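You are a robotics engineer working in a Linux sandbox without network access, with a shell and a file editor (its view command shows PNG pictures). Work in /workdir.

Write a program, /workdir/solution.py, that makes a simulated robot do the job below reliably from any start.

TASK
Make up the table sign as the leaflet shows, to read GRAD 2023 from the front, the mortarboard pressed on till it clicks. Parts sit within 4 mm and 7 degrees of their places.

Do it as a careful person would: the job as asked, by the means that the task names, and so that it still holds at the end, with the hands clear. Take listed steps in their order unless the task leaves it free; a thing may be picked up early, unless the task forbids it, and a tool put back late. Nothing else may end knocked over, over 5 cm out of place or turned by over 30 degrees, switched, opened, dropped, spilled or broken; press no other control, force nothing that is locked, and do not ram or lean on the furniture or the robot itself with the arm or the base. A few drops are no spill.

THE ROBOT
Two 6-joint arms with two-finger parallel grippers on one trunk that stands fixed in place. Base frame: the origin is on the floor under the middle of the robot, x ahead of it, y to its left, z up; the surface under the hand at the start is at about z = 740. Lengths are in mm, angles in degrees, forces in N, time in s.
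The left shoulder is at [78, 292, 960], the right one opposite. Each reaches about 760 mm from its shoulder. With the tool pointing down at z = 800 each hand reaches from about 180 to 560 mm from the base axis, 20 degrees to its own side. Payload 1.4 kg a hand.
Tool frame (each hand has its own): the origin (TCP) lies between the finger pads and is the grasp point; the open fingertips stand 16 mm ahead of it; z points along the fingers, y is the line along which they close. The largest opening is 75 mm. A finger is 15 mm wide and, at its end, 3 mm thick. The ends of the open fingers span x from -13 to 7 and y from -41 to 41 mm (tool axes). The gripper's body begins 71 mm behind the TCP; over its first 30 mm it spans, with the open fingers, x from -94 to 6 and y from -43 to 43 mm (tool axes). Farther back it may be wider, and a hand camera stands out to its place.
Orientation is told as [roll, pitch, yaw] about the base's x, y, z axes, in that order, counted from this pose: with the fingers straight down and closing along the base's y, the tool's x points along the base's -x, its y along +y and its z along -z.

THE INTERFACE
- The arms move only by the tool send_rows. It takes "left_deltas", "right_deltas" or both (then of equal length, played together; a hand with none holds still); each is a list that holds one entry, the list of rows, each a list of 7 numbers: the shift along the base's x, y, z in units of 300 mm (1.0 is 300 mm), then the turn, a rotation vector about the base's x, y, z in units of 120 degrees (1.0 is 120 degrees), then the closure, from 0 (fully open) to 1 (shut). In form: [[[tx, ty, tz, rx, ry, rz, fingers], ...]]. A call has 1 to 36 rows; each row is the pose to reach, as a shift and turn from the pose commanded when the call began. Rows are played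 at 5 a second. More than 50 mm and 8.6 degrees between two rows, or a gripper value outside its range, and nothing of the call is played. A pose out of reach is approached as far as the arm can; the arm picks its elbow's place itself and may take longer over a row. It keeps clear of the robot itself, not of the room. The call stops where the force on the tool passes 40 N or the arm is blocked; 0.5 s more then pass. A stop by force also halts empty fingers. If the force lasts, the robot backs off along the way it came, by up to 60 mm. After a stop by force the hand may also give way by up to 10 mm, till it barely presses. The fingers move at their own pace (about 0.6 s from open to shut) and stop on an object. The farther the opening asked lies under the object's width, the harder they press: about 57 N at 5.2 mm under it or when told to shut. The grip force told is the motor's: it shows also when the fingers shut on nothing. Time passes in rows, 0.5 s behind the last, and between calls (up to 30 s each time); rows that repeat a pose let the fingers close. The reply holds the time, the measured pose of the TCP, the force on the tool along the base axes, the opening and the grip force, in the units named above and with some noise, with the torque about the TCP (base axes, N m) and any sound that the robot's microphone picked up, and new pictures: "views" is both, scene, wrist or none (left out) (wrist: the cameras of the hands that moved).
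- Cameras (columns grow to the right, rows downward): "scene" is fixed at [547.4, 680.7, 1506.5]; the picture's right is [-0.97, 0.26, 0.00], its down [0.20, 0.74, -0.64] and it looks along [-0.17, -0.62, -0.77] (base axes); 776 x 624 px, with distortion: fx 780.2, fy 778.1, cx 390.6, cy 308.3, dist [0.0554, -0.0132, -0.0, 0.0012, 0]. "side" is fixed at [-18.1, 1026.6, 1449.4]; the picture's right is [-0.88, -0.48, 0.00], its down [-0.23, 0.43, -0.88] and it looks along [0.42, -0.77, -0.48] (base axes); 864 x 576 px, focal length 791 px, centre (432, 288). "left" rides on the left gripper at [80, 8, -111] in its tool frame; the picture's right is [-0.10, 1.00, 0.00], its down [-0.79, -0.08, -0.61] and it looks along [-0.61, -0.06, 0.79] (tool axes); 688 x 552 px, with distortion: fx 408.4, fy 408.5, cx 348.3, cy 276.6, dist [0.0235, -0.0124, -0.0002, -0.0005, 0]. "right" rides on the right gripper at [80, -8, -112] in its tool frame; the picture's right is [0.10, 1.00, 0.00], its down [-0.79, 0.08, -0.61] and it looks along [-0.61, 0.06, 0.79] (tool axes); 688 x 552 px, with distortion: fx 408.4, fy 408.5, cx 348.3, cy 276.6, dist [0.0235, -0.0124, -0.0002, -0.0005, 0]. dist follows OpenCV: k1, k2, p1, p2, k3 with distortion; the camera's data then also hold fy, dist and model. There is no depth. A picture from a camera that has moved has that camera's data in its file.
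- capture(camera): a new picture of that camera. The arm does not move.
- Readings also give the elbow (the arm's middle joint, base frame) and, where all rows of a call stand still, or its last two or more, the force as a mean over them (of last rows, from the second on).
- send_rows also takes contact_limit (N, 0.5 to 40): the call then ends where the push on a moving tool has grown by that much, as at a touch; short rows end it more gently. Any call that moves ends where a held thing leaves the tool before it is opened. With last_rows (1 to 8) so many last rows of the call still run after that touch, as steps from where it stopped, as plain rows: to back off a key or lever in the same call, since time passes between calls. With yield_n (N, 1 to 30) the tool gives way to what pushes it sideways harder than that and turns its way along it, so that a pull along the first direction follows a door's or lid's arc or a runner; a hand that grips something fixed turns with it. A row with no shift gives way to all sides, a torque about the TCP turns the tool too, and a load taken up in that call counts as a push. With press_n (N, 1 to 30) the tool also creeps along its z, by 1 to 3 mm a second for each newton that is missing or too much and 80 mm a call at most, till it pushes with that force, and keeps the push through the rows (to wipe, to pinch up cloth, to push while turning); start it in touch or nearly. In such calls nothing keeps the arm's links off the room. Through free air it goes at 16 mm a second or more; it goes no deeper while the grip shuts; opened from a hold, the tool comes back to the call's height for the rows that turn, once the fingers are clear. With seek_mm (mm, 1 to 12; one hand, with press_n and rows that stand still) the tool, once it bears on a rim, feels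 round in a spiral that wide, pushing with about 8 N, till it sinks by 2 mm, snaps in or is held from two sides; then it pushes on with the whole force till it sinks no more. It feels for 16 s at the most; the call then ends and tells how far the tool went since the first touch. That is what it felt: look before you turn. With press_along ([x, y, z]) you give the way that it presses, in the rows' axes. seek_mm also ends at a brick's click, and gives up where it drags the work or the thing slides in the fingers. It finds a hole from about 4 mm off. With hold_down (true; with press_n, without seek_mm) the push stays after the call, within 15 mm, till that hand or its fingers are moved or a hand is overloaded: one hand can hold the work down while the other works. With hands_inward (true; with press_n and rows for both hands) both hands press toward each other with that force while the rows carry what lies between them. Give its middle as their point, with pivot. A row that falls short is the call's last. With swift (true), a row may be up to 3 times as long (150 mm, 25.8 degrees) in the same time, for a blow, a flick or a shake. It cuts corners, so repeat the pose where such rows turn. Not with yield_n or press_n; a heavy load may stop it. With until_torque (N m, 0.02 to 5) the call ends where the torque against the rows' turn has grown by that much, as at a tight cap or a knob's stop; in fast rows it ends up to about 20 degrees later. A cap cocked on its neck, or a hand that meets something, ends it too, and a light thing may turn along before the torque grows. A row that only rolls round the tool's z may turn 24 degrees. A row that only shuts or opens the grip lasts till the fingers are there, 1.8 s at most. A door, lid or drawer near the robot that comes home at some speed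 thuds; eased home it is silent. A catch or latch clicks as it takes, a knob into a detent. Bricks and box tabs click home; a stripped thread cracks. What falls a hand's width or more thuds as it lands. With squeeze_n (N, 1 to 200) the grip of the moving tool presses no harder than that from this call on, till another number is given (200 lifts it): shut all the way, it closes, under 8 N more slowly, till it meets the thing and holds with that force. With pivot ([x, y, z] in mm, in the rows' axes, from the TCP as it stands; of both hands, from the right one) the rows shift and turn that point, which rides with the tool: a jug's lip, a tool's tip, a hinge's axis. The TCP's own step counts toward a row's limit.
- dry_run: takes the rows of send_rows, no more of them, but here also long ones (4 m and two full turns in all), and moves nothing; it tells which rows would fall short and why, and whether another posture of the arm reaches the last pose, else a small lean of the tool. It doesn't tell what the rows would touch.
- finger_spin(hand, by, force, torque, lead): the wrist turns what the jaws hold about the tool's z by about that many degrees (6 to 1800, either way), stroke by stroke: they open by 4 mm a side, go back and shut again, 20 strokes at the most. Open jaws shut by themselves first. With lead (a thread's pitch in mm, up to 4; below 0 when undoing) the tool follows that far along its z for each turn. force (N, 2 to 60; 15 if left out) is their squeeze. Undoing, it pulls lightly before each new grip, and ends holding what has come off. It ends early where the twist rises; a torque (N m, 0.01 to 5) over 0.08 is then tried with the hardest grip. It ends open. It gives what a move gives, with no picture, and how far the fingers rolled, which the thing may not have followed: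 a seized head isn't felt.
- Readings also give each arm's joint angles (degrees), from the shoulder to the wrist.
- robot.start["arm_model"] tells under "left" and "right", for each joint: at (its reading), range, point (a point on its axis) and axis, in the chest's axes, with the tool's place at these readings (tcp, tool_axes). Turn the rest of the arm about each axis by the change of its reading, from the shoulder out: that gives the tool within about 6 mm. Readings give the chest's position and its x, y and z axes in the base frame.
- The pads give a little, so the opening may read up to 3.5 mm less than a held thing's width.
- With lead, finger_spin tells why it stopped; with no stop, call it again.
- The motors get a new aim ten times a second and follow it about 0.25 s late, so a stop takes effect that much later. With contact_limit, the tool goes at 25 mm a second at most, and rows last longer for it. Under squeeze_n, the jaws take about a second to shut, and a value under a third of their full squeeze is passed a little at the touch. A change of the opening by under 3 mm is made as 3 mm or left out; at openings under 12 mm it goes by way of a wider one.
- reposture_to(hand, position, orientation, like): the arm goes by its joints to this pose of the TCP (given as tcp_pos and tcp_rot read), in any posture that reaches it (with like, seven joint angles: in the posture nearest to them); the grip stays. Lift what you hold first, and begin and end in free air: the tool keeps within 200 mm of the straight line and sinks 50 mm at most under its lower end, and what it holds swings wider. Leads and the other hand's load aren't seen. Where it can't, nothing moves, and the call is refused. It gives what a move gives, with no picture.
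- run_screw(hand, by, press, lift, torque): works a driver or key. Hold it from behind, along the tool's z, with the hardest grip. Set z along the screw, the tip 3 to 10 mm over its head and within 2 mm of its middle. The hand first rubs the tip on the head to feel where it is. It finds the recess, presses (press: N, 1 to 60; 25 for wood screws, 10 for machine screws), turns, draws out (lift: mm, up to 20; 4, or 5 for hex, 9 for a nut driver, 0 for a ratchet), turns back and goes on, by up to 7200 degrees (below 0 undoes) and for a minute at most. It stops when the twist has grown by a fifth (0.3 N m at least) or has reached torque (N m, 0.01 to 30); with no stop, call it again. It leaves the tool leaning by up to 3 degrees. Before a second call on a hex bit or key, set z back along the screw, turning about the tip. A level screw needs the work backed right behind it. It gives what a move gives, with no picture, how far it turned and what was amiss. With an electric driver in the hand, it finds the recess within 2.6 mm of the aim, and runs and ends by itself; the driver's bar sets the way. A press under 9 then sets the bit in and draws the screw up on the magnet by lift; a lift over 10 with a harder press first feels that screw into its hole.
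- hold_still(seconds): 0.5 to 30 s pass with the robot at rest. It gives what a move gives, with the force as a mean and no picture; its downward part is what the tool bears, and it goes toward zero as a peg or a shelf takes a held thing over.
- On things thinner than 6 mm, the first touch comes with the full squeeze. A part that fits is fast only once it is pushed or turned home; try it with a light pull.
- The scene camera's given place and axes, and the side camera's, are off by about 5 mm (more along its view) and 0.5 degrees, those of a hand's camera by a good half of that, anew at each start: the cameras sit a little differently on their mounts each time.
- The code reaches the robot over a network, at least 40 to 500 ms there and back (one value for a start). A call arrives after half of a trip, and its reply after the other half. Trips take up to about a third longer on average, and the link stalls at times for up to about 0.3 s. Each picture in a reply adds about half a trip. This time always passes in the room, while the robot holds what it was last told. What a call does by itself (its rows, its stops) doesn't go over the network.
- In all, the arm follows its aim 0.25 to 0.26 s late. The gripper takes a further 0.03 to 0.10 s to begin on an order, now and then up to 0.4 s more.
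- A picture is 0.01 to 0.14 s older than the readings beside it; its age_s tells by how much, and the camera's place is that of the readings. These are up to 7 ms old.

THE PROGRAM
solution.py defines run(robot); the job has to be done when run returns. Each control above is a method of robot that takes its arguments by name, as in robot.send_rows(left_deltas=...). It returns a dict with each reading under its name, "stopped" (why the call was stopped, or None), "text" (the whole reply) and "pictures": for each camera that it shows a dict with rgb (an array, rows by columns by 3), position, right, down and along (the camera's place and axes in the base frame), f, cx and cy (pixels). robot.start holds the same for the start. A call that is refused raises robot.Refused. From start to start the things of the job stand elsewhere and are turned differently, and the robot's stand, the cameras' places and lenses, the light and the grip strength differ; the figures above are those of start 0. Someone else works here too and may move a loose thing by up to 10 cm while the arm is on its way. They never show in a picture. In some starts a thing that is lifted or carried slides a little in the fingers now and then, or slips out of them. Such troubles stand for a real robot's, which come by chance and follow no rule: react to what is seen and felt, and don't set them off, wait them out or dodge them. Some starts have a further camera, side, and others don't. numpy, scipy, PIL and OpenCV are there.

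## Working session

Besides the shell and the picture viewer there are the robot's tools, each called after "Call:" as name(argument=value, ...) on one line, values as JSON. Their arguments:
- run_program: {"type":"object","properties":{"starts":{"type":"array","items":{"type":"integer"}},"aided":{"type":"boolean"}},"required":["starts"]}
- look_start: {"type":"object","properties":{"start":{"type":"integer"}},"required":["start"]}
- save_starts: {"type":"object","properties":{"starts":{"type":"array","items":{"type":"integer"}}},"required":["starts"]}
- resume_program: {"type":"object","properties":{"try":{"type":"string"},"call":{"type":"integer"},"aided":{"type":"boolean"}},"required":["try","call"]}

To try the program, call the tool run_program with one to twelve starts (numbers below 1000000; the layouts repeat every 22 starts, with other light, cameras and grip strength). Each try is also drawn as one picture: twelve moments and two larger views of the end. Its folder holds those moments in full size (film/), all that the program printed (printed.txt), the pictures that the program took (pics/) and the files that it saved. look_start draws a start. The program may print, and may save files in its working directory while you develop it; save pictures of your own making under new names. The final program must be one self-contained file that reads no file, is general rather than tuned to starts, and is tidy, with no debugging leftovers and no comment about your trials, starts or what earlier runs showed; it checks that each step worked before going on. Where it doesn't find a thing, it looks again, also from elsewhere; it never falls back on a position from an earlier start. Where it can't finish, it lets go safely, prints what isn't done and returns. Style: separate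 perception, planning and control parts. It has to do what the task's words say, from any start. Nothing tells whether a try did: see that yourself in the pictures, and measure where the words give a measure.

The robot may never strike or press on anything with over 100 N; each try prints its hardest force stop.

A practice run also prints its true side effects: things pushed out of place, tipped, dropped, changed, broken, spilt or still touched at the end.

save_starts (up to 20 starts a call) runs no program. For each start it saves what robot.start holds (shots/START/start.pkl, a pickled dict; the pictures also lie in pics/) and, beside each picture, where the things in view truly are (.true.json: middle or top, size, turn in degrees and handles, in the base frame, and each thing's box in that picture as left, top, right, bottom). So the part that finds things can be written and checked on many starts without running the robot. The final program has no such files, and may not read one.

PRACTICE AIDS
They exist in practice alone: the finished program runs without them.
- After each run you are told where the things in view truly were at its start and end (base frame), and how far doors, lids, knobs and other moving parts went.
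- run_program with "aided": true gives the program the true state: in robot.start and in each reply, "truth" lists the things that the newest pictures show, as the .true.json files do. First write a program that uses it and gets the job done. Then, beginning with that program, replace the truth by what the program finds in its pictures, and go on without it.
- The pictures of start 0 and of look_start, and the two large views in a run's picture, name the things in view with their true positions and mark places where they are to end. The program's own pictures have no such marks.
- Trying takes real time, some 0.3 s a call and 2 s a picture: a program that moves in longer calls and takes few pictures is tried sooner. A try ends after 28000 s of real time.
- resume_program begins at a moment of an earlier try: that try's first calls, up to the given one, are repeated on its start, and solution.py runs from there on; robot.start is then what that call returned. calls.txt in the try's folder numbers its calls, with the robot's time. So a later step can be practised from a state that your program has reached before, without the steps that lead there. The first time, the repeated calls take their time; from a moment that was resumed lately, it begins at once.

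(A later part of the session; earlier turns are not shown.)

```bash
cd /workdir; cat src/a_geometry.py src/b_shapes.py src/c_robot.py
```

```text
"""Make up the GRAD 2023 table sign.

The plinth is slid round to face the robot. Each character is picked up by its foot, passed
to the other hand, which takes it by its faces, and stood in its slot. The mortarboard is set
on its peg and pressed home. Every reach is guided by the hand cameras.

Lengths are in mm, angles in degrees, and a pose is a 4 x 4 matrix in the base frame.
"""
import collections
import functools
import itertools

import cv2
import numpy as np
from scipy import ndimage
from scipy.sparse import csgraph
from scipy.spatial.transform import Rotation

# ======================================================================================
# Geometry
# ======================================================================================

HANDS = ("left", "right")
TABLE_Z = 740.0
RAD = np.pi / 180
X, Y, Z = np.eye(3)


def other(hand):
    return "right" if hand == "left" else "left"


def side_of(hand):
    return 1.0 if hand == "left" else -1.0


def wrap(angle):
    return (angle + 180.0) % 360.0 - 180.0


def unit(v):
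    return v / np.maximum(np.linalg.norm(v, axis=-1, keepdims=True), 1e-9)


def pose(rotation=None, position=(0.0, 0.0, 0.0)):
    T = np.eye(4)
    if rotation is not None:
        T[:3, :3] = rotation
    T[:3, 3] = position
    return T


def shift(x=0.0, y=0.0, z=0.0):
    return pose(None, (x, y, z))


def turn(vector):
    """The pose that turns by a rotation vector."""
    return pose(cv2.Rodrigues(np.asarray(vector, float) * RAD)[0])


def axis_turn(axis, angle):
    """The pose that turns about a base axis; an array of angles gives a stack of poses."""
    angle = np.asarray(angle, float) * RAD
    T = np.tile(np.eye(4), angle.shape + (1, 1))
    i, j = (axis + 1) % 3, (axis + 2) % 3
    T[..., i, i] = T[..., j, j] = np.cos(angle)
    T[..., j, i] = np.sin(angle)
    T[..., i, j] = -T[..., j, i]
    return T


def rot_x(angle):
    return axis_turn(0, angle)


def rot_y(angle):
    return axis_turn(1, angle)


def rot_z(angle):
    return axis_turn(2, angle)


def inverse(T):
    return np.linalg.inv(T)


def apply(T, points):
    """Points moved by a pose, or by each of a stack of poses."""
    offset = T[:3, 3] if T.ndim == 2 else T[:, None, :3, 3]
    return points @ np.swapaxes(T[..., :3, :3], -1, -2) + offset


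def rotation_vector(R):
    return Rotation.from_matrix(R[:3, :3]).as_rotvec() / RAD


def nudged(T, step):
    """T shifted by step[:3] and turned about its own origin by step[3:], in the outer axes."""
    return pose(turn(step[3:])[:3, :3] @ T[:3, :3], T[:3, 3] + step[:3])


def difference(T, start):
    """The step for which nudged(start, step) is T."""
    return np.r_[T[:3, 3] - start[:3, 3], rotation_vector(T[:3, :3] @ start[:3, :3].T)]


def apart(T, start):
    """The distance and the angle between two poses."""
    step = difference(T, start)
    return np.linalg.norm(step[:3]), np.linalg.norm(step[3:])


def is_near(T, start, distance, angle):
    return bool(np.all(np.less(apart(T, start), (distance, angle))))


def between(start, end, share):
    return nudged(start, share * difference(end, start))


def heading(v):
    return np.arctan2(v[1], v[0]) / RAD


def cross_matrix(v):
    return np.array([[0, -v[2], v[1]], [v[2], 0, -v[0]], [-v[1], v[0], 0.0]])


def lever(offset):
    """Maps a step about one point to the same step about a point that lies offset from it."""
    A = np.eye(6)
    A[:3, 3:] = -cross_matrix(offset) * RAD
    return A


def in_axes(T):
    """Maps a step given in the axes of T to the outer axes."""
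    return np.kron(np.eye(2), T[:3, :3])


def box_distance(points, low, high):
    gap = np.maximum(np.asarray(low) - points, points - np.asarray(high))
    return np.linalg.norm(np.maximum(gap, 0), axis=-1) + np.minimum(gap.max(axis=-1), 0)


def cylinder_distance(points, centre, radius, low, high):
    """Distance to a cylinder that stands along z."""
    radial = np.hypot(points[..., 0] - centre[0], points[..., 1] - centre[1])
    return box_distance(np.stack([radial, points[..., 2]], -1), (-radius, low), (radius, high))


def rod_distance(points, start, end, radius):
    axis = np.subtract(end, start)
    share = np.clip((points - start) @ axis / max(axis @ axis, 1e-9), 0, 1)
    return np.linalg.norm(points - start - share[..., None] * axis, axis=-1) - radius


def lattice(low, high, step):
    """Points that fill a box from corner to corner, at most a step apart."""
    axes = [np.linspace(a, b, int(np.ceil((b - a) / step)) + 1) for a, b in zip(low, high)]
    return np.stack(np.meshgrid(*axes, indexing="ij"), -1).reshape(-1, len(axes))


def shell(low, high, step):
    """The points of a lattice that lie on the faces of its box."""
    points = lattice(low, high, step)
    return points[box_distance(points, low, high) > -1e-6]


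def circle(centre, radius, corners=20):
    angles = np.arange(corners) * 2 * np.pi / corners
    return np.c_[np.cos(angles), np.sin(angles)] * radius + centre


def rectangle(x0, y0, x1, y1):
    return np.array([(x0, y0), (x1, y0), (x1, y1), (x0, y1)], float)


# ======================================================================================
# Models: the parts of the kit
# ======================================================================================

GOLD, WHITE, NAVY, BLACK = range(4)
CREASE, FOLD, SMOOTH = range(3)

FOOT = 15.0
HALF_THICKNESS = 8.0
LOWER_TIER, UPPER_TIER = 24.0, 78.0
PEG = (104.0, -36.0)
POST_TOP, PIN_TOP = 40.0, 53.5
BOARD, BOARD_LOW, BOARD_TOP, BUTTON_TOP, CROWN = 27.0, 18.0, 22.0, 23.5, 18.0

# Outlines over the foot, seen from the front, with the matter on their left.
OUTLINES = {
    "G": [[(-14.5, 15), (14.5, 15), (26, 26.8), (26, 53.4), (-2.8, 53.4), (-2.8, 41.3),
           (14, 41.3), (14, 31.6), (9.5, 27), (-9.5, 27), (-14, 31.6), (-14, 70.4), (-9.3, 75),
           (9.3, 75), (14, 70.4), (14, 60.5), (26, 60.5), (26, 75.1), (14.5, 87), (-14.5, 87),
           (-26, 75.1), (-26, 26.8)]],
    "R": [[(-26, 15), (-14, 15), (-14, 43.8), (5.7, 43.8), (14, 36.2), (14, 15), (26, 15),
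           (26, 41.6), (18.9, 48.1), (26, 54.6), (26, 75.2), (14.6, 87), (-26, 87)],
          [(-14, 55.8), (-14, 75), (9.5, 75), (14, 70.1), (14, 59.6), (9.9, 55.8)]],
    "A": [[(-26, 15), (-14, 15), (-14, 40.2), (14, 40.2), (14, 15), (26, 15), (26, 70.1),
           (10.7, 87), (-10.7, 87), (-26, 70.1)],
          [(-14, 52.2), (-14, 65.6), (-5.4, 75), (5.4, 75), (14, 65.6), (14, 52.2)]],
    "D": [[(-26, 15), (10.5, 15), (26, 30.5), (26, 71.5), (10.5, 87), (-26, 87)],
          [(-14, 27), (-14, 75), (5.6, 75), (14, 66.6), (14, 35.4), (5.6, 27)]],
    "2": [[(-18, 15), (18, 15), (18, 24), (-9, 24), (-9, 27.6), (18, 43.2), (18, 56.6), (10, 65),
           (-10, 65), (-18, 56.6), (-18, 47.8), (-9, 47.8), (-9, 53.1), (-6.1, 56), (6.1, 56),
           (9, 53.1), (9, 48.4), (-18, 32.8)]],
    "0": [[(-10, 15), (10, 15), (18, 23.5), (18, 56.5), (10, 65), (-10, 65), (-18, 56.5),
           (-18, 23.5)],
          [(-9, 27), (-9, 53), (-6.1, 56), (6.1, 56), (9, 53), (9, 27), (6.1, 24), (-6.1, 24)]],
    "3": [[(-10, 15), (10, 15), (18, 23.5), (18, 37), (15, 40), (18, 43), (18, 56.5), (10, 65),
           (-10, 65), (-18, 56.5), (-18, 49.5), (-9, 49.5), (-9, 53.1), (-6.1, 56), (6.1, 56),
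           (9, 53.1), (9, 47.1), (6, 44.5), (-6, 44.5), (-6, 35.5), (6, 35.5), (9, 33), (9, 27),
           (6.1, 24), (-6.1, 24), (-9, 27), (-9, 30.5), (-18, 30.5), (-18, 23.5)]],
}

# The leaflet's steps in their order: the kind of part, and its seat in the plinth's frame.
# That frame lies under the plinth's middle; x runs along the rows and y to the back.
SEATS = ([(kind, shift(-99 + 66 * i, 30, UPPER_TIER - FOOT)) for i, kind in enumerate("GRAD")]
         + [(kind, shift(-109 + 50 * i, -30, LOWER_TIER - FOOT)) for i, kind in enumerate("2023")]
         + [("cap", shift(*PEG, POST_TOP))])


class Shape:
    """A rigid body: its edges, its distance function, its paint and the ways it can rest.

    An edge is a row of two ends, the normals of its two faces, its kind and its rounding.
    In a full turn about its z, its edges look alike so many times.
    """

    def __init__(self, low, high, distance, edges=(), paint=None, rests=(np.eye(4),), likes=1):
        self.low, self.high = np.array(low, float), np.array(high, float)
        self.centre = (self.low + self.high) / 2
        self.radius = np.linalg.norm(self.high - self.centre)
        self.distance, self.edges, self.paint, self.rests = distance, np.array(edges), paint, rests
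        self.symmetries = rot_z(np.arange(likes) * 360 / likes)

    def grain(self):
        return max(2.0, self.radius / 35)

    def surface(self):
        """Points all over the body, with their normals."""
        points = lattice(self.low - 0.3, self.high + 0.3, 0.7 * self.grain)
        gap = self.distance(points)
        near = abs(gap) < 0.4 * self.grain
        points, gap = points[near], gap[near]
        normals = unit(np.stack([self.distance(points + 0.3 * axis)
                                 - self.distance(points - 0.3 * axis) for axis in (X, Y, Z)], 1))
        return points - gap[:, None] * normals, normals

    def paints(self):
        return self.paint(self.surface[0])

    def hull(self):
        return shell(self.low, self.high, self.radius / 4)

    def resting(self, turned, x=0.0, y=0.0):
        """The pose, turned as given, in which the body lies on the table with its middle at x, y."""
        T = pose(turned[:3, :3])
        middle = apply(T, self.centre)
        return shift(x - middle[0], y - middle[1], TABLE_Z - apply(T, self.hull)[:, 2].min()) @ T


def prism_edges(outline, low, high, rounding=0.0, smooth=False, ends=(-1, 1)):
    """The edges of an outline that is drawn out along z."""
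    edges = []
    sides = np.roll(outline, -1, 0) - outline
    normals = np.c_[unit(sides[:, ::-1] * (1, -1)), np.zeros(len(sides))]
    for i, (corner, side) in enumerate(zip(outline, sides)):
        for end in ends:
            z = low if end < 0 else high
            edges.append(np.r_[corner, z, corner + side, z, end * Z, normals[i], CREASE, rounding])
        convex = np.cross(normals[i - 1], normals[i])[2] > 0
        kind = SMOOTH if smooth else CREASE if convex else FOLD
        edges.append(np.r_[corner, low, corner, high, normals[i - 1], normals[i], kind,
                           rounding * (kind == CREASE)])
    return edges


def turned_edges(T, edges):
    edges = np.array(edges)
    vectors = edges[:, :12].reshape(-1, 3) @ T[:3, :3].T
    return list(np.c_[vectors.reshape(-1, 12), edges[:, 12:]])


def character_shape(kind, rounding=0.3):
    """A letter or numeral that stands on its foot at the origin and faces -y."""
    outlines = [np.array(outline, float) for outline in OUTLINES[kind]]
    half, height = outlines[0].max(0)
    foot = np.array([(1.5 - half, 0), (half - 1.5, 0), (half, 1.5), (half, FOOT), (-half, FOOT),
                     (-half, 1.5)])
    edges = [edge for outline in outlines + [foot]
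             for edge in prism_edges(outline, -HALF_THICKNESS, HALF_THICKNESS, rounding)]

    margin, scale = np.array([60.0, 40.0]), 4
    face = np.zeros((170 * scale, 120 * scale), np.uint8)
    for polygons in (outlines, [foot]):
        cv2.fillPoly(face, [np.round((p + margin) * scale).astype(np.int32) for p in polygons], 1)
    field = (ndimage.distance_transform_edt(1 - face) - ndimage.distance_transform_edt(face)
             + face) / scale

    def distance(points):
        cells = (points[..., [2, 0]] + margin[::-1]) * scale
        across = ndimage.map_coordinates(field, np.moveaxis(cells, -1, 0), order=1, mode="nearest")
        through = abs(points[..., 1]) - HALF_THICKNESS
        return (np.hypot(np.maximum(across, 0), np.maximum(through, 0))
                + np.minimum(np.maximum(across, through), 0))

    colour = GOLD if kind.isalpha() else WHITE
    rests = (rot_x(-90), rot_x(90), np.eye(4), rot_y(90), rot_y(-90), rot_y(180))
    return Shape((-half, -HALF_THICKNESS, 0), (half, HALF_THICKNESS, height), distance,
                 turned_edges(rot_x(90), edges),
                 lambda points: np.where(points[:, 2] < FOOT + 0.1, NAVY, colour), rests,
                 2 if kind in "A0" else 1)


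def cap_shape():
    """The mortarboard, standing on its crown with the tassel toward -y."""
    edges = (prism_edges(rectangle(-BOARD, -BOARD, BOARD, BOARD), BOARD_LOW, BOARD_TOP, 0.9)
             + prism_edges(circle((0, 0), CROWN), 0, BOARD_LOW, smooth=True, ends=(-1,))
             + prism_edges(circle((0, 0), 4.0, 10), BOARD_TOP, BUTTON_TOP, smooth=True, ends=(1,)))
    cord = [((0, -4, 22.5), (0, -28, 22.5), 0.9), ((0, -28.5, 14), (0, -28.5, 6), 2.5)]

    def trim(points):
        return np.minimum.reduce([cylinder_distance(points, (0, 0), 4.0, BOARD_TOP, BUTTON_TOP)]
                                 + [rod_distance(points, *rod) for rod in cord])

    def distance(points):
        board = box_distance(points, (-BOARD, -BOARD, BOARD_LOW), (BOARD, BOARD, BOARD_TOP))
        return np.minimum.reduce([board, cylinder_distance(points, (0, 0), CROWN, 0, BOARD_TOP),
                                  trim(points)])

    return Shape((-BOARD, -BOARD - 4, 0), (BOARD, BOARD + 4, BUTTON_TOP), distance, edges,
                 lambda points: np.where(trim(points) < 0.3, GOLD, BLACK), (np.eye(4), rot_x(180)), 4)


def plinth_shape(rounding=0.6):
    """The stepped plinth with its eight slots and its peg."""
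    profile = np.array([(-60, 2), (60, 2), (60, UPPER_TIER), (0, UPPER_TIER), (0, LOWER_TIER),
                        (-60, LOWER_TIER)], float)
    edges = turned_edges(pose(np.c_[Y, Z, X]), prism_edges(profile, -145, 145, rounding))
    edges += prism_edges(circle(PEG, 9), LOWER_TIER, POST_TOP, smooth=True)
    edges += prism_edges(circle(PEG, 5, 12), POST_TOP, PIN_TOP - 2, smooth=True, ends=())
    slots = []
    for kind, seat in SEATS[:8]:
        size = np.array([max(OUTLINES[kind][0])[0] + 0.3, HALF_THICKNESS + 0.3])
        middle, floor = seat[:2, 3], seat[2, 3]
        slots.append((np.r_[middle - size, floor], np.r_[middle + size, floor + FOOT + 5]))
        for inward, a, b in zip((Y, -X, -Y, X), range(4), (1, 2, 3, 0)):
            slope = unit(inward + Z)
            for grow, z, faces, kind in ((1, FOOT, (Z, slope), CREASE), (0, 0, (Z, inward), FOLD),
                                         (0, FOOT - 1, (slope, inward), CREASE)):
                corners = rectangle(*(middle - size - grow), *(middle + size + grow))
                edges.append(np.r_[corners[a], floor + z, corners[b], floor + z, *faces, kind, 0])
    lows, highs = np.array(slots).transpose(1, 0, 2)

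    def peg(points):
        return np.minimum(cylinder_distance(points, PEG, 9, LOWER_TIER, POST_TOP),
                          cylinder_distance(points, PEG, 4.8, LOWER_TIER, PIN_TOP))

    def distance(points):
        gap = np.minimum(box_distance(points, (-145, -60, 2), (145, 60, LOWER_TIER)),
                         box_distance(points, (-145, 0, 2), (145, 60, UPPER_TIER)))
        near = gap < 9
        gap[near] = np.maximum(gap[near], -box_distance(points[near, None], lows, highs).min(-1))
        return np.minimum(gap, peg(points))

    return Shape((-145, -60, 0), (145, 60, UPPER_TIER), distance, edges,
                 lambda points: np.where(peg(points) < 0.5, GOLD, NAVY))


def leaflet_shape():
    """The leaflet's stand: its lower edge lies along y, and it leans back toward +x."""
    def distance(points):
        board = box_distance(apply(rot_y(-30), points), (0, -210, 0), (2, 210, 297))
        return np.minimum(board, box_distance(points, (0, -210, 0), (190, 210, 2)))

    return Shape((0, -210, 0), (190, 210, 260), distance)


@functools.lru_cache(None)
def shape_of(kind):
    makers = {"plinth": plinth_shape, "cap": cap_shape, "leaflet": leaflet_shape}
    return makers[kind]() if kind in makers else character_shape(kind)


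# ======================================================================================
# Models: the arms and their grippers
# ======================================================================================

DOWN = pose(np.diag([-1.0, 1.0, -1.0]))
FULL_OPENING = 75.0
JOINT_RANGE = np.array([(-148, 173), (-88, 118), (2, 175), (-88, 88), (2, 178), (-118, 118)], float)
PLAY = np.array([0.15, 0.05, 0, 0, 0, 0])
UPPER_ARM, FOREARM, WRIST_LINK = 264.0, (245.0, 0.0, 60.0), 74.0
WRIST_TO_TOOL = np.array([44.0, 0.0, 166.3])

# A finger from its root to its tip: z, its thickness there, and the x of its back edge.
FINGER = np.array([(-66, 25, -94), (-53, 25, -94), (-40, 19.5, -60), (-28, 14.3, -42),
                   (-12, 7.4, -30), (3.5, 4.7, -19), (16, 2.5, -7)], float)
FINGER_FRONT = 7.0
PALM = ((-94, -43, -101), (6, 43, -66))
# The gripper's motor, the camera's stalk and the camera: two ends and a radius each.
GRIPPER_RODS = [((-44, 0, -110), (-44, 0, -166), 32), ((-20, 0, -125), (85, 0, -122), 10),
                ((87, -8, -120), (87, 8, -120), 17)]
# The arm: the link frame, two ends in that frame and a radius for each rod.
ARM_RODS = [(0, (0, 0, 0), (0, 0, UPPER_ARM), 42), (1, (0, 0, -5), (20, 0, 50), 52),
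            (1, (20, 0, 60), FOREARM, 36), (2, (0, 0, 0), (0, 0, -WRIST_LINK), 44),
            (2, (0, 0, -WRIST_LINK), (72, 0, -WRIST_LINK), 42)]


def link_frames(hand, q):
    """The poses of shoulder, elbow, forearm's end, wrist and tool at these joint angles."""
    s = side_of(hand)
    q = np.moveaxis(np.asarray(q, float), -1, 0)
    shoulder = shift(60, 300 * s, 960) @ rot_z(-s * q[0]) @ shift(20) @ rot_y(q[1])
    elbow = shoulder @ shift(z=UPPER_ARM) @ rot_y(q[2] - 90)
    end = elbow @ shift(*FOREARM) @ rot_y(q[3] - 90)
    wrist = end @ shift(z=-WRIST_LINK) @ rot_x(s * (q[4] - 90)) @ rot_z(s * q[5]) @ DOWN
    return np.stack([shoulder, elbow, end, wrist, wrist @ shift(*WRIST_TO_TOOL)])


def tool_pose(hand, q):
    return link_frames(hand, q)[-1]


def joint_angles(hand, T):
    """The joint angles, elbow up, for a tool pose or a stack of them; NaN where out of reach."""
    s = side_of(hand)
    wrist = T[..., :3, 3] - T[..., :3, :3] @ WRIST_TO_TOOL - (60, 300 * s, 960)
    swing = np.arctan2(wrist[..., 1], wrist[..., 0]) / RAD
    M = rot_z(-swing) @ T @ DOWN
    pitch = np.arctan2(M[..., 0, 2], M[..., 2, 2])
    out = np.hypot(wrist[..., 0], wrist[..., 1]) - 20 + WRIST_LINK * np.sin(pitch)
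    up = wrist[..., 2] + WRIST_LINK * np.cos(pitch)
    fore = np.linalg.norm(FOREARM)
    cosine = (out ** 2 + up ** 2 - UPPER_ARM ** 2 - fore ** 2) / (2 * UPPER_ARM * fore)
    bend = np.arccos(np.where(abs(cosine) <= 1, cosine, np.nan))
    lean = np.arctan2(out, up) - np.arctan2(fore * np.sin(bend), UPPER_ARM + fore * cosine)
    elbow = bend + np.arctan2(FOREARM[2], FOREARM[0])
    return np.stack([-s * swing, lean / RAD, elbow / RAD, wrap((pitch - lean - elbow) / RAD + 180),
                     90 - s * np.arcsin(np.clip(M[..., 1, 2], -1, 1)) / RAD,
                     s * np.arctan2(M[..., 1, 0], M[..., 1, 1]) / RAD], -1)


def joint_room(q):
    """How many degrees the joints are from their limits and from a straight elbow."""
    room = np.minimum(q - JOINT_RANGE[:, 0], JOINT_RANGE[:, 1] - q)
    room[..., 2] = np.minimum(room[..., 2], (q[..., 2] - 20) / 2)
    room[..., 4] -= 15
    return np.nan_to_num(room.min(-1), nan=-90.0)


def tool_jacobian(hand, q):
    """The tool's step for one degree of each joint."""
    poses = tool_pose(hand, q + np.vstack([np.zeros(6), 0.01 * np.eye(6)]))
    return np.stack([difference(T, poses[0]) for T in poses[1:]], 1) / 0.01


def gravity_levers(hand, q):
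    """How far the gripper's weight rises with each joint, in units of 200 mm a radian."""
    moved = np.asarray(q)[..., None, :] + np.vstack([np.zeros(6), np.eye(6)])
    height = (tool_pose(hand, moved) @ (-40, 0, -110, 1))[..., 2]
    return (height[..., 1:] - height[..., :1]) / RAD / 200


def gripper_shape(opening):
    def distance(points):
        x, y, z = np.moveaxis(points, -1, 0)
        out = abs(y) - opening / 2
        thickness, back = (np.interp(z, FINGER[:, 0], FINGER[:, i]) for i in (1, 2))
        gaps = np.stack([np.maximum(-out, 0.92 * (out - thickness)),
                         np.maximum(x - FINGER_FRONT, 0.7 * (back - x)),
                         np.maximum(z - FINGER[-1, 0], FINGER[0, 0] - z)], -1)
        fingers = np.linalg.norm(np.maximum(gaps, 0), axis=-1) + np.minimum(gaps.max(-1), 0)
        return np.minimum.reduce([fingers, box_distance(points, *PALM)]
                                 + [rod_distance(points, *rod) for rod in GRIPPER_RODS])

    return Shape((-94, -63, -200), (105, 63, 16), distance)


@functools.lru_cache(None)
def gripper_balls(opening):
    """Balls that cover a gripper, as rows of centre and radius; the fingers' come first."""
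    balls = []
    for z in (16, 10, 3.5, -4, -12, -20, -28, -40, -53, -66):
        thickness, back = (np.interp(z, FINGER[:, 0], FINGER[:, i]) for i in (1, 2))
        for x in lattice([back], [FINGER_FRONT], 12 if z > -30 else 25)[:, 0]:
            balls += [(x, sign * (opening / 2 + out), z, 0)
                      for sign in (-1, 1) for out in (0, thickness)]
    balls += [(*point, 0) for point in shell(*PALM, 26)]
    for start, end, radius in GRIPPER_RODS:
        count = int(np.linalg.norm(np.subtract(end, start)) / radius) + 2
        balls += [(*point, radius) for point in np.linspace(start, end, count)]
    return np.array(balls, float)


def finger_outline(hand, opening):
    """The straight pieces of the fingers' outline as their own camera sees it."""
    half, front = opening / 2, 6.6
    lines = []
    for sign, root in ((-1, [(25.1, -53.4), (25.1, -61.5)]), (1, [(21.6, -46)])):
        outer = [(front, sign * (half + out), z) for out, z in [(2.5, 16), (7.4, -11.7)] + root]
        inner = [(x, sign * (half + 0.7), z) for x, z in ((-6.5, 17.3), (-19, 3.5), (-38.6, -28))]
        lines += list(zip(outer, outer[1:])) + list(zip(inner, inner[1:]))
    lines.append(((front - 2, -half - 25.1, -61.5), (front - 25, -half - 25.1, -61.5)))
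    lines.append(((front, half - 30, -63.4), (front, half - 12, -63.4)))
    return np.array(lines) * (1, side_of(hand), 1)


def gripper_screens(hand, opening):
    """Sets of points whose convex hulls hide what the gripper hides from its own camera."""
    half = opening / 2
    screens = [shell((-94, -46, -85), (8, 46, -67), 20),
               shell((-30, half - 38, -72), (7, half + 26, -63), 20)]
    for sign in (-1, 1):
        for pair in zip(FINGER, FINGER[1:]):
            screens.append([(x, sign * (half + out), z) for z, thickness, back in pair
                            for x in (FINGER_FRONT, back) for out in (0, thickness)])
    return [np.array(screen) * (1, side_of(hand), 1) for screen in screens]


class Arm:
    """An arm's last readings, and what is known of the way they differ from the truth."""

    def __init__(self, hand):
        self.hand = hand
        self.offsets = np.zeros(6)
        self.flex = np.array([0, -0.22, -0.07, -0.7, -1.05, 0])
        self.base = shift(450, 0, TABLE_Z)
        self.wander = np.zeros(6)
        self.play = np.zeros(6)
        self.q = self.read = self.opening = self.force = None

    def take(self, reply):
        turned = Rotation.from_euler("xyz", reply[self.hand + "_tcp_rot"], degrees=True)
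        self.read = pose(turned.as_matrix(), reply[self.hand + "_tcp_pos"]) @ DOWN
        told = np.delete(reply[self.hand + "_joint angles"], 2)
        exact = joint_angles(self.hand, self.read)
        q = exact if np.all(abs(exact - told) < 1) else told
        if self.q is not None:
            self.play = np.clip(self.play - (q - self.q), -PLAY, PLAY)
        self.q = q
        self.opening = reply[self.hand + "_width"]
        self.force = np.array(reply[self.hand + "_force"])

    @property
    def stand(self):
        return self.base @ shift(-450, 0, -TABLE_Z)

    def slack(self, q):
        return self.offsets + self.flex * gravity_levers(self.hand, q)

    def frames(self, q):
        """The true link frames at these joint readings."""
        return self.stand @ link_frames(self.hand, q + self.slack(q))

    def angles(self, T):
        """The joint readings at which the tool truly has this pose, or these poses."""
        q = joint_angles(self.hand, inverse(self.stand) @ T)
        return q - self.slack(q - self.offsets)

    @property
    def pose(self):
        """The true pose of the tool now."""
        true = self.stand @ tool_pose(self.hand, self.q + self.slack(self.q) + self.play)
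        return nudged(true @ inverse(tool_pose(self.hand, self.q)) @ self.read, self.wander)

    def bodies(self):
        """The gripper and the links as shapes with their poses."""
        frames = self.frames(self.q)
        rods = [(apply(frames[link], np.array(ends)), radius) for link, *ends, radius in ARM_RODS]
        ends = np.vstack([ends for ends, _ in rods])

        def distance(points):
            return np.minimum.reduce([rod_distance(points, *ends, radius) for ends, radius in rods])

        return [(gripper_shape(self.opening), self.pose),
                (Shape(ends.min(0) - 52, ends.max(0) + 52, distance), np.eye(4))]
```

```bash
cd /workdir; cat src/d_vision.py
```

```text
# ======================================================================================
# Perception: fitting shapes to a picture
# ======================================================================================

# Brightness and yellowness of each paint against the table, in natural logarithms.
TONES = np.array([(0.05, 1.3), (0.5, 0.05), (-0.7, -0.55), (-0.8, 0.05)], np.float32)
SHADE = 0.5
FEWEST_SAMPLES = 25

Fit = collections.namedtuple("Fit", "pose information gradient score")
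Outline = collections.namedtuple("Outline", "points tangents outward")


class Picture:
    """A camera's picture. Points that go with it are given in that camera's frame."""

    def __init__(self, camera, data):
        self.camera = camera
        self.rgb = np.asarray(data["rgb"])
        self.height, self.width = self.rgb.shape[:2]
        self.focal = np.array([data["f"], data.get("fy", data["f"])])
        self.centre = np.array([data["cx"], data["cy"]])
        self.lens = np.asarray(data.get("dist", np.zeros(5)), float)
        u, _, vt = np.linalg.svd(np.c_[data["right"], data["down"], data["along"]])
        self.told = pose(u @ vt, data["position"])
        self.screen = np.zeros((self.height, self.width), np.uint8)

    def gradients(self):
        """The structure tensor of the colours, against the brightness round about."""
        image = cv2.GaussianBlur(self.rgb.astype(np.float32), (0, 0), 0.7)
        dx, dy = (cv2.Scharr(image, -1, *axis, scale=1 / 32) for axis in ((1, 0), (0, 1)))
        mean = np.full((1, 3), 1 / 3, np.float32)
        level = (cv2.GaussianBlur(cv2.transform(image, mean), (0, 0), 4.0) + 30.0) ** 2
        return np.dstack([cv2.transform(part, mean) / level for part in (dx * dx, dx * dy, dy * dy)])

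    def tones(self):
        """Brightness and yellowness against the picture's greys, at halving resolutions."""
        image = self.rgb.astype(np.float32) + 12
        bright, yellow = np.log(image.mean(2)), 1.3 * np.log(image[..., 0] / image[..., 2])
        grey = (abs(yellow) < 0.3) & (bright > np.log(75)) & (self.screen == 0)
        levels = [np.dstack([tone - np.median(tone[grey] if grey.any() else tone)
                             for tone in (bright, yellow)])]
        for _ in range(3):
            levels.append(cv2.pyrDown(levels[-1]))
        return levels

    def project(self, points):
        xy = points[..., :2] / np.maximum(points[..., 2:], 1.0)
        x, y = xy[..., 0], xy[..., 1]
        r2 = np.minimum(x * x + y * y, 2.0)
        k1, k2, p1, p2, k3 = self.lens
        radial = 1 + r2 * (k1 + r2 * (k2 + r2 * k3))
        bent = np.stack([x * radial + 2 * p1 * x * y + p2 * (r2 + 2 * x * x),
                         y * radial + p1 * (r2 + 2 * y * y) + 2 * p2 * x * y], -1)
        return bent * self.focal + self.centre

    def shows(self, points):
        """Which points lie in the picture and aren't screened by the camera's own gripper."""
        pixels = self.project(points)
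        size = np.array([self.width, self.height])
        inside = (points[..., 2] > 30) & ((pixels > 3) & (pixels < size - 4)).all(-1)
        cells = np.where(inside[..., None], pixels, 0).astype(int)
        return inside & (self.screen[cells[..., 1], cells[..., 0]] == 0)

    def hide(self, hulls):
        for points in hulls:
            corners = np.round(self.project(points)).astype(np.int32)
            cv2.fillConvexPoly(self.screen, cv2.convexHull(corners), 1)
        self.screen = cv2.dilate(self.screen, np.ones((7, 7), np.uint8))

    def tones_at(self, points, grain):
        """The tones at a 2-D array of points, smoothed to about that many mm."""
        pixels_per_grain = grain * self.focal[0] / max(np.median(points[..., 2]), 50.0)
        level = int(np.clip(np.log2(pixels_per_grain), 0, 3))
        return sample(self.tones[level], self.project(points) / 2 ** level)


def sample(image, pixels, method=cv2.INTER_LINEAR):
    return cv2.remap(image, pixels.astype(np.float32), None, method,
                     borderMode=cv2.BORDER_REPLICATE)


def hidden(points, bodies, margin):
    """Which points lie behind one of the bodies, given as shapes with their poses."""
    result = np.zeros(len(points), bool)
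    for shape, T in bodies:
        back = inverse(T)
        starts = apply(back, points)
        length = np.linalg.norm(points, axis=1)
        rays = (back[:3, 3] - starts) / length[:, None]
        middle = ((shape.centre - starts) * rays).sum(1)
        miss = ((starts + middle[:, None] * rays - shape.centre) ** 2).sum(1)
        half = np.sqrt(np.maximum((shape.radius + 2) ** 2 - miss, 0))
        way, end = np.maximum(middle - half, 1.5), np.minimum(middle + half, length - 25)
        live = np.flatnonzero((way < end) & ~result)
        for count in range(45):
            if not len(live):
                break
            gap = shape.distance(starts[live] + way[live, None] * rays[live]) - margin
            result[live[gap < 0]] = True
            way[live] += np.maximum(gap, 1.0 + 0.15 * count)
            live = live[(gap >= 0) & (way[live] < end[live])]
    return result


def along_lines(picture, lines, T, spacing):
    """Points spread over lines a few pixels apart, with the line that each lies on."""
    ends = picture.project(apply(T, lines))
    length = np.minimum(np.linalg.norm(ends[:, 1] - ends[:, 0], axis=1), 1200)
    counts = np.round(length / max(spacing, length.sum() / 2500)).astype(int)
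    index = np.repeat(np.arange(len(lines)), counts)
    share = (np.arange(len(index)) - (np.cumsum(counts) - counts)[index] + 0.5) / counts[index]
    spans = lines[index, 1] - lines[index, 0]
    return lines[index, 0] + share[:, None] * spans, unit(spans), index


def visible_outline(picture, shape, T, screens):
    """Samples of those edges of a shape that the picture should show."""
    points, tangents, index = along_lines(picture, shape.edges[:, :6].reshape(-1, 2, 3), T, 3.0)
    edges = shape.edges[index]
    first, second, kind, rounding = edges[:, 6:9], edges[:, 9:12], edges[:, 12], edges[:, 13:]
    view = unit(inverse(T)[:3, 3] - points)
    facing = np.stack([(first * view).sum(1), (second * view).sum(1)]) > 0
    inner, rim = facing.all(0), facing.any(0) & ~facing.all(0)
    keep = np.select([kind == FOLD, kind == SMOOTH], [inner, rim], inner | rim)
    keep &= picture.shows(apply(T, points))
    seen = apply(T, points[keep])
    keep[keep] = ~(hidden(seen, [(shape, T)], -0.3) | hidden(seen, screens, 1.5))

    bisector, outward = unit(first + second), unit(np.cross(tangents, view))
    outward *= np.sign((outward * bisector).sum(1, keepdims=True)) * rim[:, None]
    axis = (first + second) / np.maximum(1 + (first * second).sum(1, keepdims=True), 0.3)
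    points = points + rounding * (np.where(rim[:, None], outward, bisector) - axis)
    return Outline(points[keep], tangents[keep], outward[keep])


def project_outline(picture, outline, T):
    """The samples' pixels, their normals, and how far a step of the shape moves them that way."""
    points = apply(T, outline.points)
    pixels = picture.project(points)
    ahead = picture.project(points + 0.5 * outline.tangents @ T[:3, :3].T)
    normals = unit(ahead - pixels)[:, ::-1] * (1, -1)
    slope = np.c_[normals, -(normals * points[:, :2]).sum(1) / points[:, 2]]
    slope *= picture.focal[0] / points[:, 2:]
    return pixels, normals, np.c_[slope, np.cross(points - T[:3, 3], slope) * RAD]


def edge_strength(picture, pixels, normals, offsets):
    """The picture's gradient across and along each sample, at offsets along its normal."""
    tensor = sample(picture.gradients, pixels[:, None] + offsets[:, None] * normals[:, None],
                    cv2.INTER_CUBIC)
    nx, ny = normals[:, :1], normals[:, 1:]
    across = tensor[..., 0] * nx * nx + 2 * tensor[..., 1] * nx * ny + tensor[..., 2] * ny * ny
    along = tensor[..., 0] + tensor[..., 2] - across
    return np.sqrt(np.maximum(across, 0)), np.sqrt(np.maximum(along, 0))


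def nearest_edges(picture, pixels, normals, window):
    """For each sample, the offset of the likeliest edge within a window, and a weight for it."""
    offsets = np.arange(-window - 0.5, window + 0.51, 0.5)
    across, along = edge_strength(picture, pixels, normals, offsets)
    middle = across[:, 1:-1]
    peaks = ((middle > across[:, :-2]) & (middle >= across[:, 2:])
             & (middle > 2.5 * along[:, 1:-1]) & (middle > 0.012))
    merit = peaks * np.sqrt(middle) * np.exp(-0.5 * (offsets[1:-1] / (0.6 * window)) ** 2)
    best = merit.argmax(1) + 1
    before, peak, after = (across[np.arange(len(best)), best + i] for i in (-1, 0, 1))
    found = merit.max(1) > 0
    fine = 0.25 * (before - after) / np.minimum(before - 2 * peak + after, -1e-9)
    return np.where(found, offsets[best] + fine, 0), found * peak / (peak + 0.03)


def pixel_spread(picture, outline, T, covariance):
    """How many pixels the samples may lie off, as a standard deviation."""
    slopes = project_outline(picture, outline, T)[2]
    return np.sqrt(np.percentile(((slopes @ covariance) * slopes).sum(1), 90))


def rough_fit(picture, outline, T, covariance, random):
    """The pose, among many drawn round T, at which most samples fall on edges."""
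    few = Outline(*(part[::len(part) // 150 + 1] for part in outline))
    for _ in range(4):
        spread = pixel_spread(picture, few, T, covariance)
        if spread < 1.0:
            break
        window = int(min(3 * spread + 3, 60))
        pixels, normals, slopes = project_outline(picture, few, T)
        across, along = edge_strength(picture, pixels, normals, np.arange(-window, window + 1.0))
        merit = np.maximum(across - 1.5 * along, 0)
        blur = max(0.7, window / 16)
        merit = ndimage.gaussian_filter1d(
            ndimage.maximum_filter1d(merit / (merit + 0.03), int(1.5 * blur), axis=1), blur, axis=1)
        merit[:, [0, -1]] = merit.mean()
        mean, scatter = np.zeros(6), covariance
        for _ in range(5):
            steps = mean + random.standard_normal((1200, 6)) @ np.linalg.cholesky(scatter).T
            cells = np.clip(np.round(steps @ slopes.T) + window, 0, 2 * window).astype(int)
            best = steps[np.argsort(-merit[np.arange(len(merit)), cells].sum(1))[:30]]
            mean, scatter = best.mean(0), 1.3 * np.cov(best.T) + 1e-4 * covariance
        T, covariance = nudged(T, best[0]), covariance / 9
    return T


def fine_fit(picture, outline, T, prior, covariance):
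    """The least-squares fit of the samples to the picture's edges, near a prior pose."""
    stiffness = np.zeros((7, 7))
    stiffness[:6, :6], stiffness[6, 6] = np.linalg.inv(covariance), 1 / 0.25 ** 2
    noise = 0.25 ** 2 * max(1.0, len(outline.points) / 40)
    for window in (3.0, 2.0, 2.0, 1.5, 1.5):
        pixels, normals, slopes = project_outline(picture, outline, T)
        swell = np.sign((slopes[:, :3] * (outline.outward @ T[:3, :3].T)).sum(1))
        slopes = np.c_[slopes, swell]
        offsets, weights = nearest_edges(picture, pixels, normals, window)
        weights = weights / (1 + (offsets / (0.35 * window)) ** 2) / noise
        information, gradient = slopes.T @ (slopes * weights[:, None]), slopes.T @ (offsets * weights)
        step = np.linalg.solve(information + stiffness,
                               gradient + stiffness @ np.r_[difference(prior, T), 0])
        T = nudged(T, step[:6])
    score = np.mean((weights > 0) & (abs(offsets - slopes @ step) < 0.8))
    gradient = gradient - information[:, :6] @ step[:6]
    share = information[:6, 6] / (information[6, 6] + stiffness[6, 6])
    return Fit(T, information[:6, :6] - np.outer(share, information[6, :6]),
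               gradient[:6] - share * gradient[6], score)


def fit_shape(picture, shape, T, covariance, screens, random):
    """The best fit of a shape near a pose, or None where too little of it is in view."""
    outline = visible_outline(picture, shape, T, screens)
    if len(outline.points) < FEWEST_SAMPLES:
        return None
    start = rough_fit(picture, outline, T, covariance, random)
    if pixel_spread(picture, outline, T, np.diag(difference(start, T) ** 2)) > 2:
        outline = visible_outline(picture, shape, start, screens)
        if len(outline.points) < FEWEST_SAMPLES:
            return None
    return fine_fit(picture, outline, start, T, covariance)


def fit_fingers(picture, opening, T, covariance, random):
    points, tangents, _ = along_lines(picture, finger_outline(picture.camera, opening), T, 4.0)
    keep = picture.shows(apply(T, points))
    outline = Outline(points[keep], tangents[keep], 0 * points[keep])
    fits = [fine_fit(picture, outline, rough_fit(picture, outline, T, covariance, random), T,
                     covariance) for _ in range(3)]
    return max(fits, key=lambda fit: fit.score)


class Patch:
    """The picture round a point, seen straight on at a fixed scale, to match shapes against."""

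    def __init__(self, picture, centre, radius, grain, up, screens):
        along = unit(centre)
        right = unit(np.cross(Y, along))
        self.axes = np.c_[right, np.cross(along, right), along]
        self.centre, self.grain, self.up = centre, grain, up
        self.half = int(radius / grain) + 5
        ticks = np.arange(-self.half, self.half + 1) * grain
        points = centre + np.stack(np.meshgrid(ticks, ticks), -1) @ self.axes[:, :2].T
        self.shown = picture.shows(points)
        self.shown[self.shown] = ~hidden(points[self.shown], screens, 1.0)
        self.tones = picture.tones_at(points, grain)
        if self.shown.any():
            plain = self.shown & (abs(self.tones) < 0.35).all(-1)
            self.tones[~self.shown] = np.median(self.tones[plain if plain.any() else self.shown], 0)

    def draw(self, shape, turned):
        """The shape as it would look here, and the pixel of its middle."""
        points, normals = shape.surface
        R = self.axes.T @ turned[:3, :3]
        depth = np.linalg.norm(self.centre)
        placed = (points - shape.centre) @ R.T + depth * Z
        front = np.flatnonzero(((normals @ R.T) * placed).sum(1) < 0)
        front = front[np.argsort(-placed[front, 2])]
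        cells = np.round(placed[front, :2] * depth / placed[front, 2:] / self.grain).astype(int)
        cells = np.clip(cells, 4 - self.half, self.half - 4)
        middle = 3 - cells.min(0)
        cells += middle
        tones = TONES[shape.paints[front]]
        tones[:, 0] -= SHADE * (1 - np.clip(normals[front] @ turned[:3, :3].T @ self.up, 0, 1))
        drawing = np.zeros((*(cells.max(0)[::-1] + 4), 2), np.float32)
        drawing[cells[:, 1], cells[:, 0]] = tones
        return cv2.GaussianBlur(drawing, (0, 0), 0.6), middle

    def match(self, shape, turned):
        """How like the shape the patch is at best, and the shape's middle there."""
        drawing, middle = self.draw(shape, turned)
        likeness = cv2.matchTemplate(self.tones, drawing, cv2.TM_CCOEFF_NORMED)
        _, best, _, corner = cv2.minMaxLoc(likeness)
        return best, self.centre + self.axes[:, :2] @ (corner + middle - self.half) * self.grain
```

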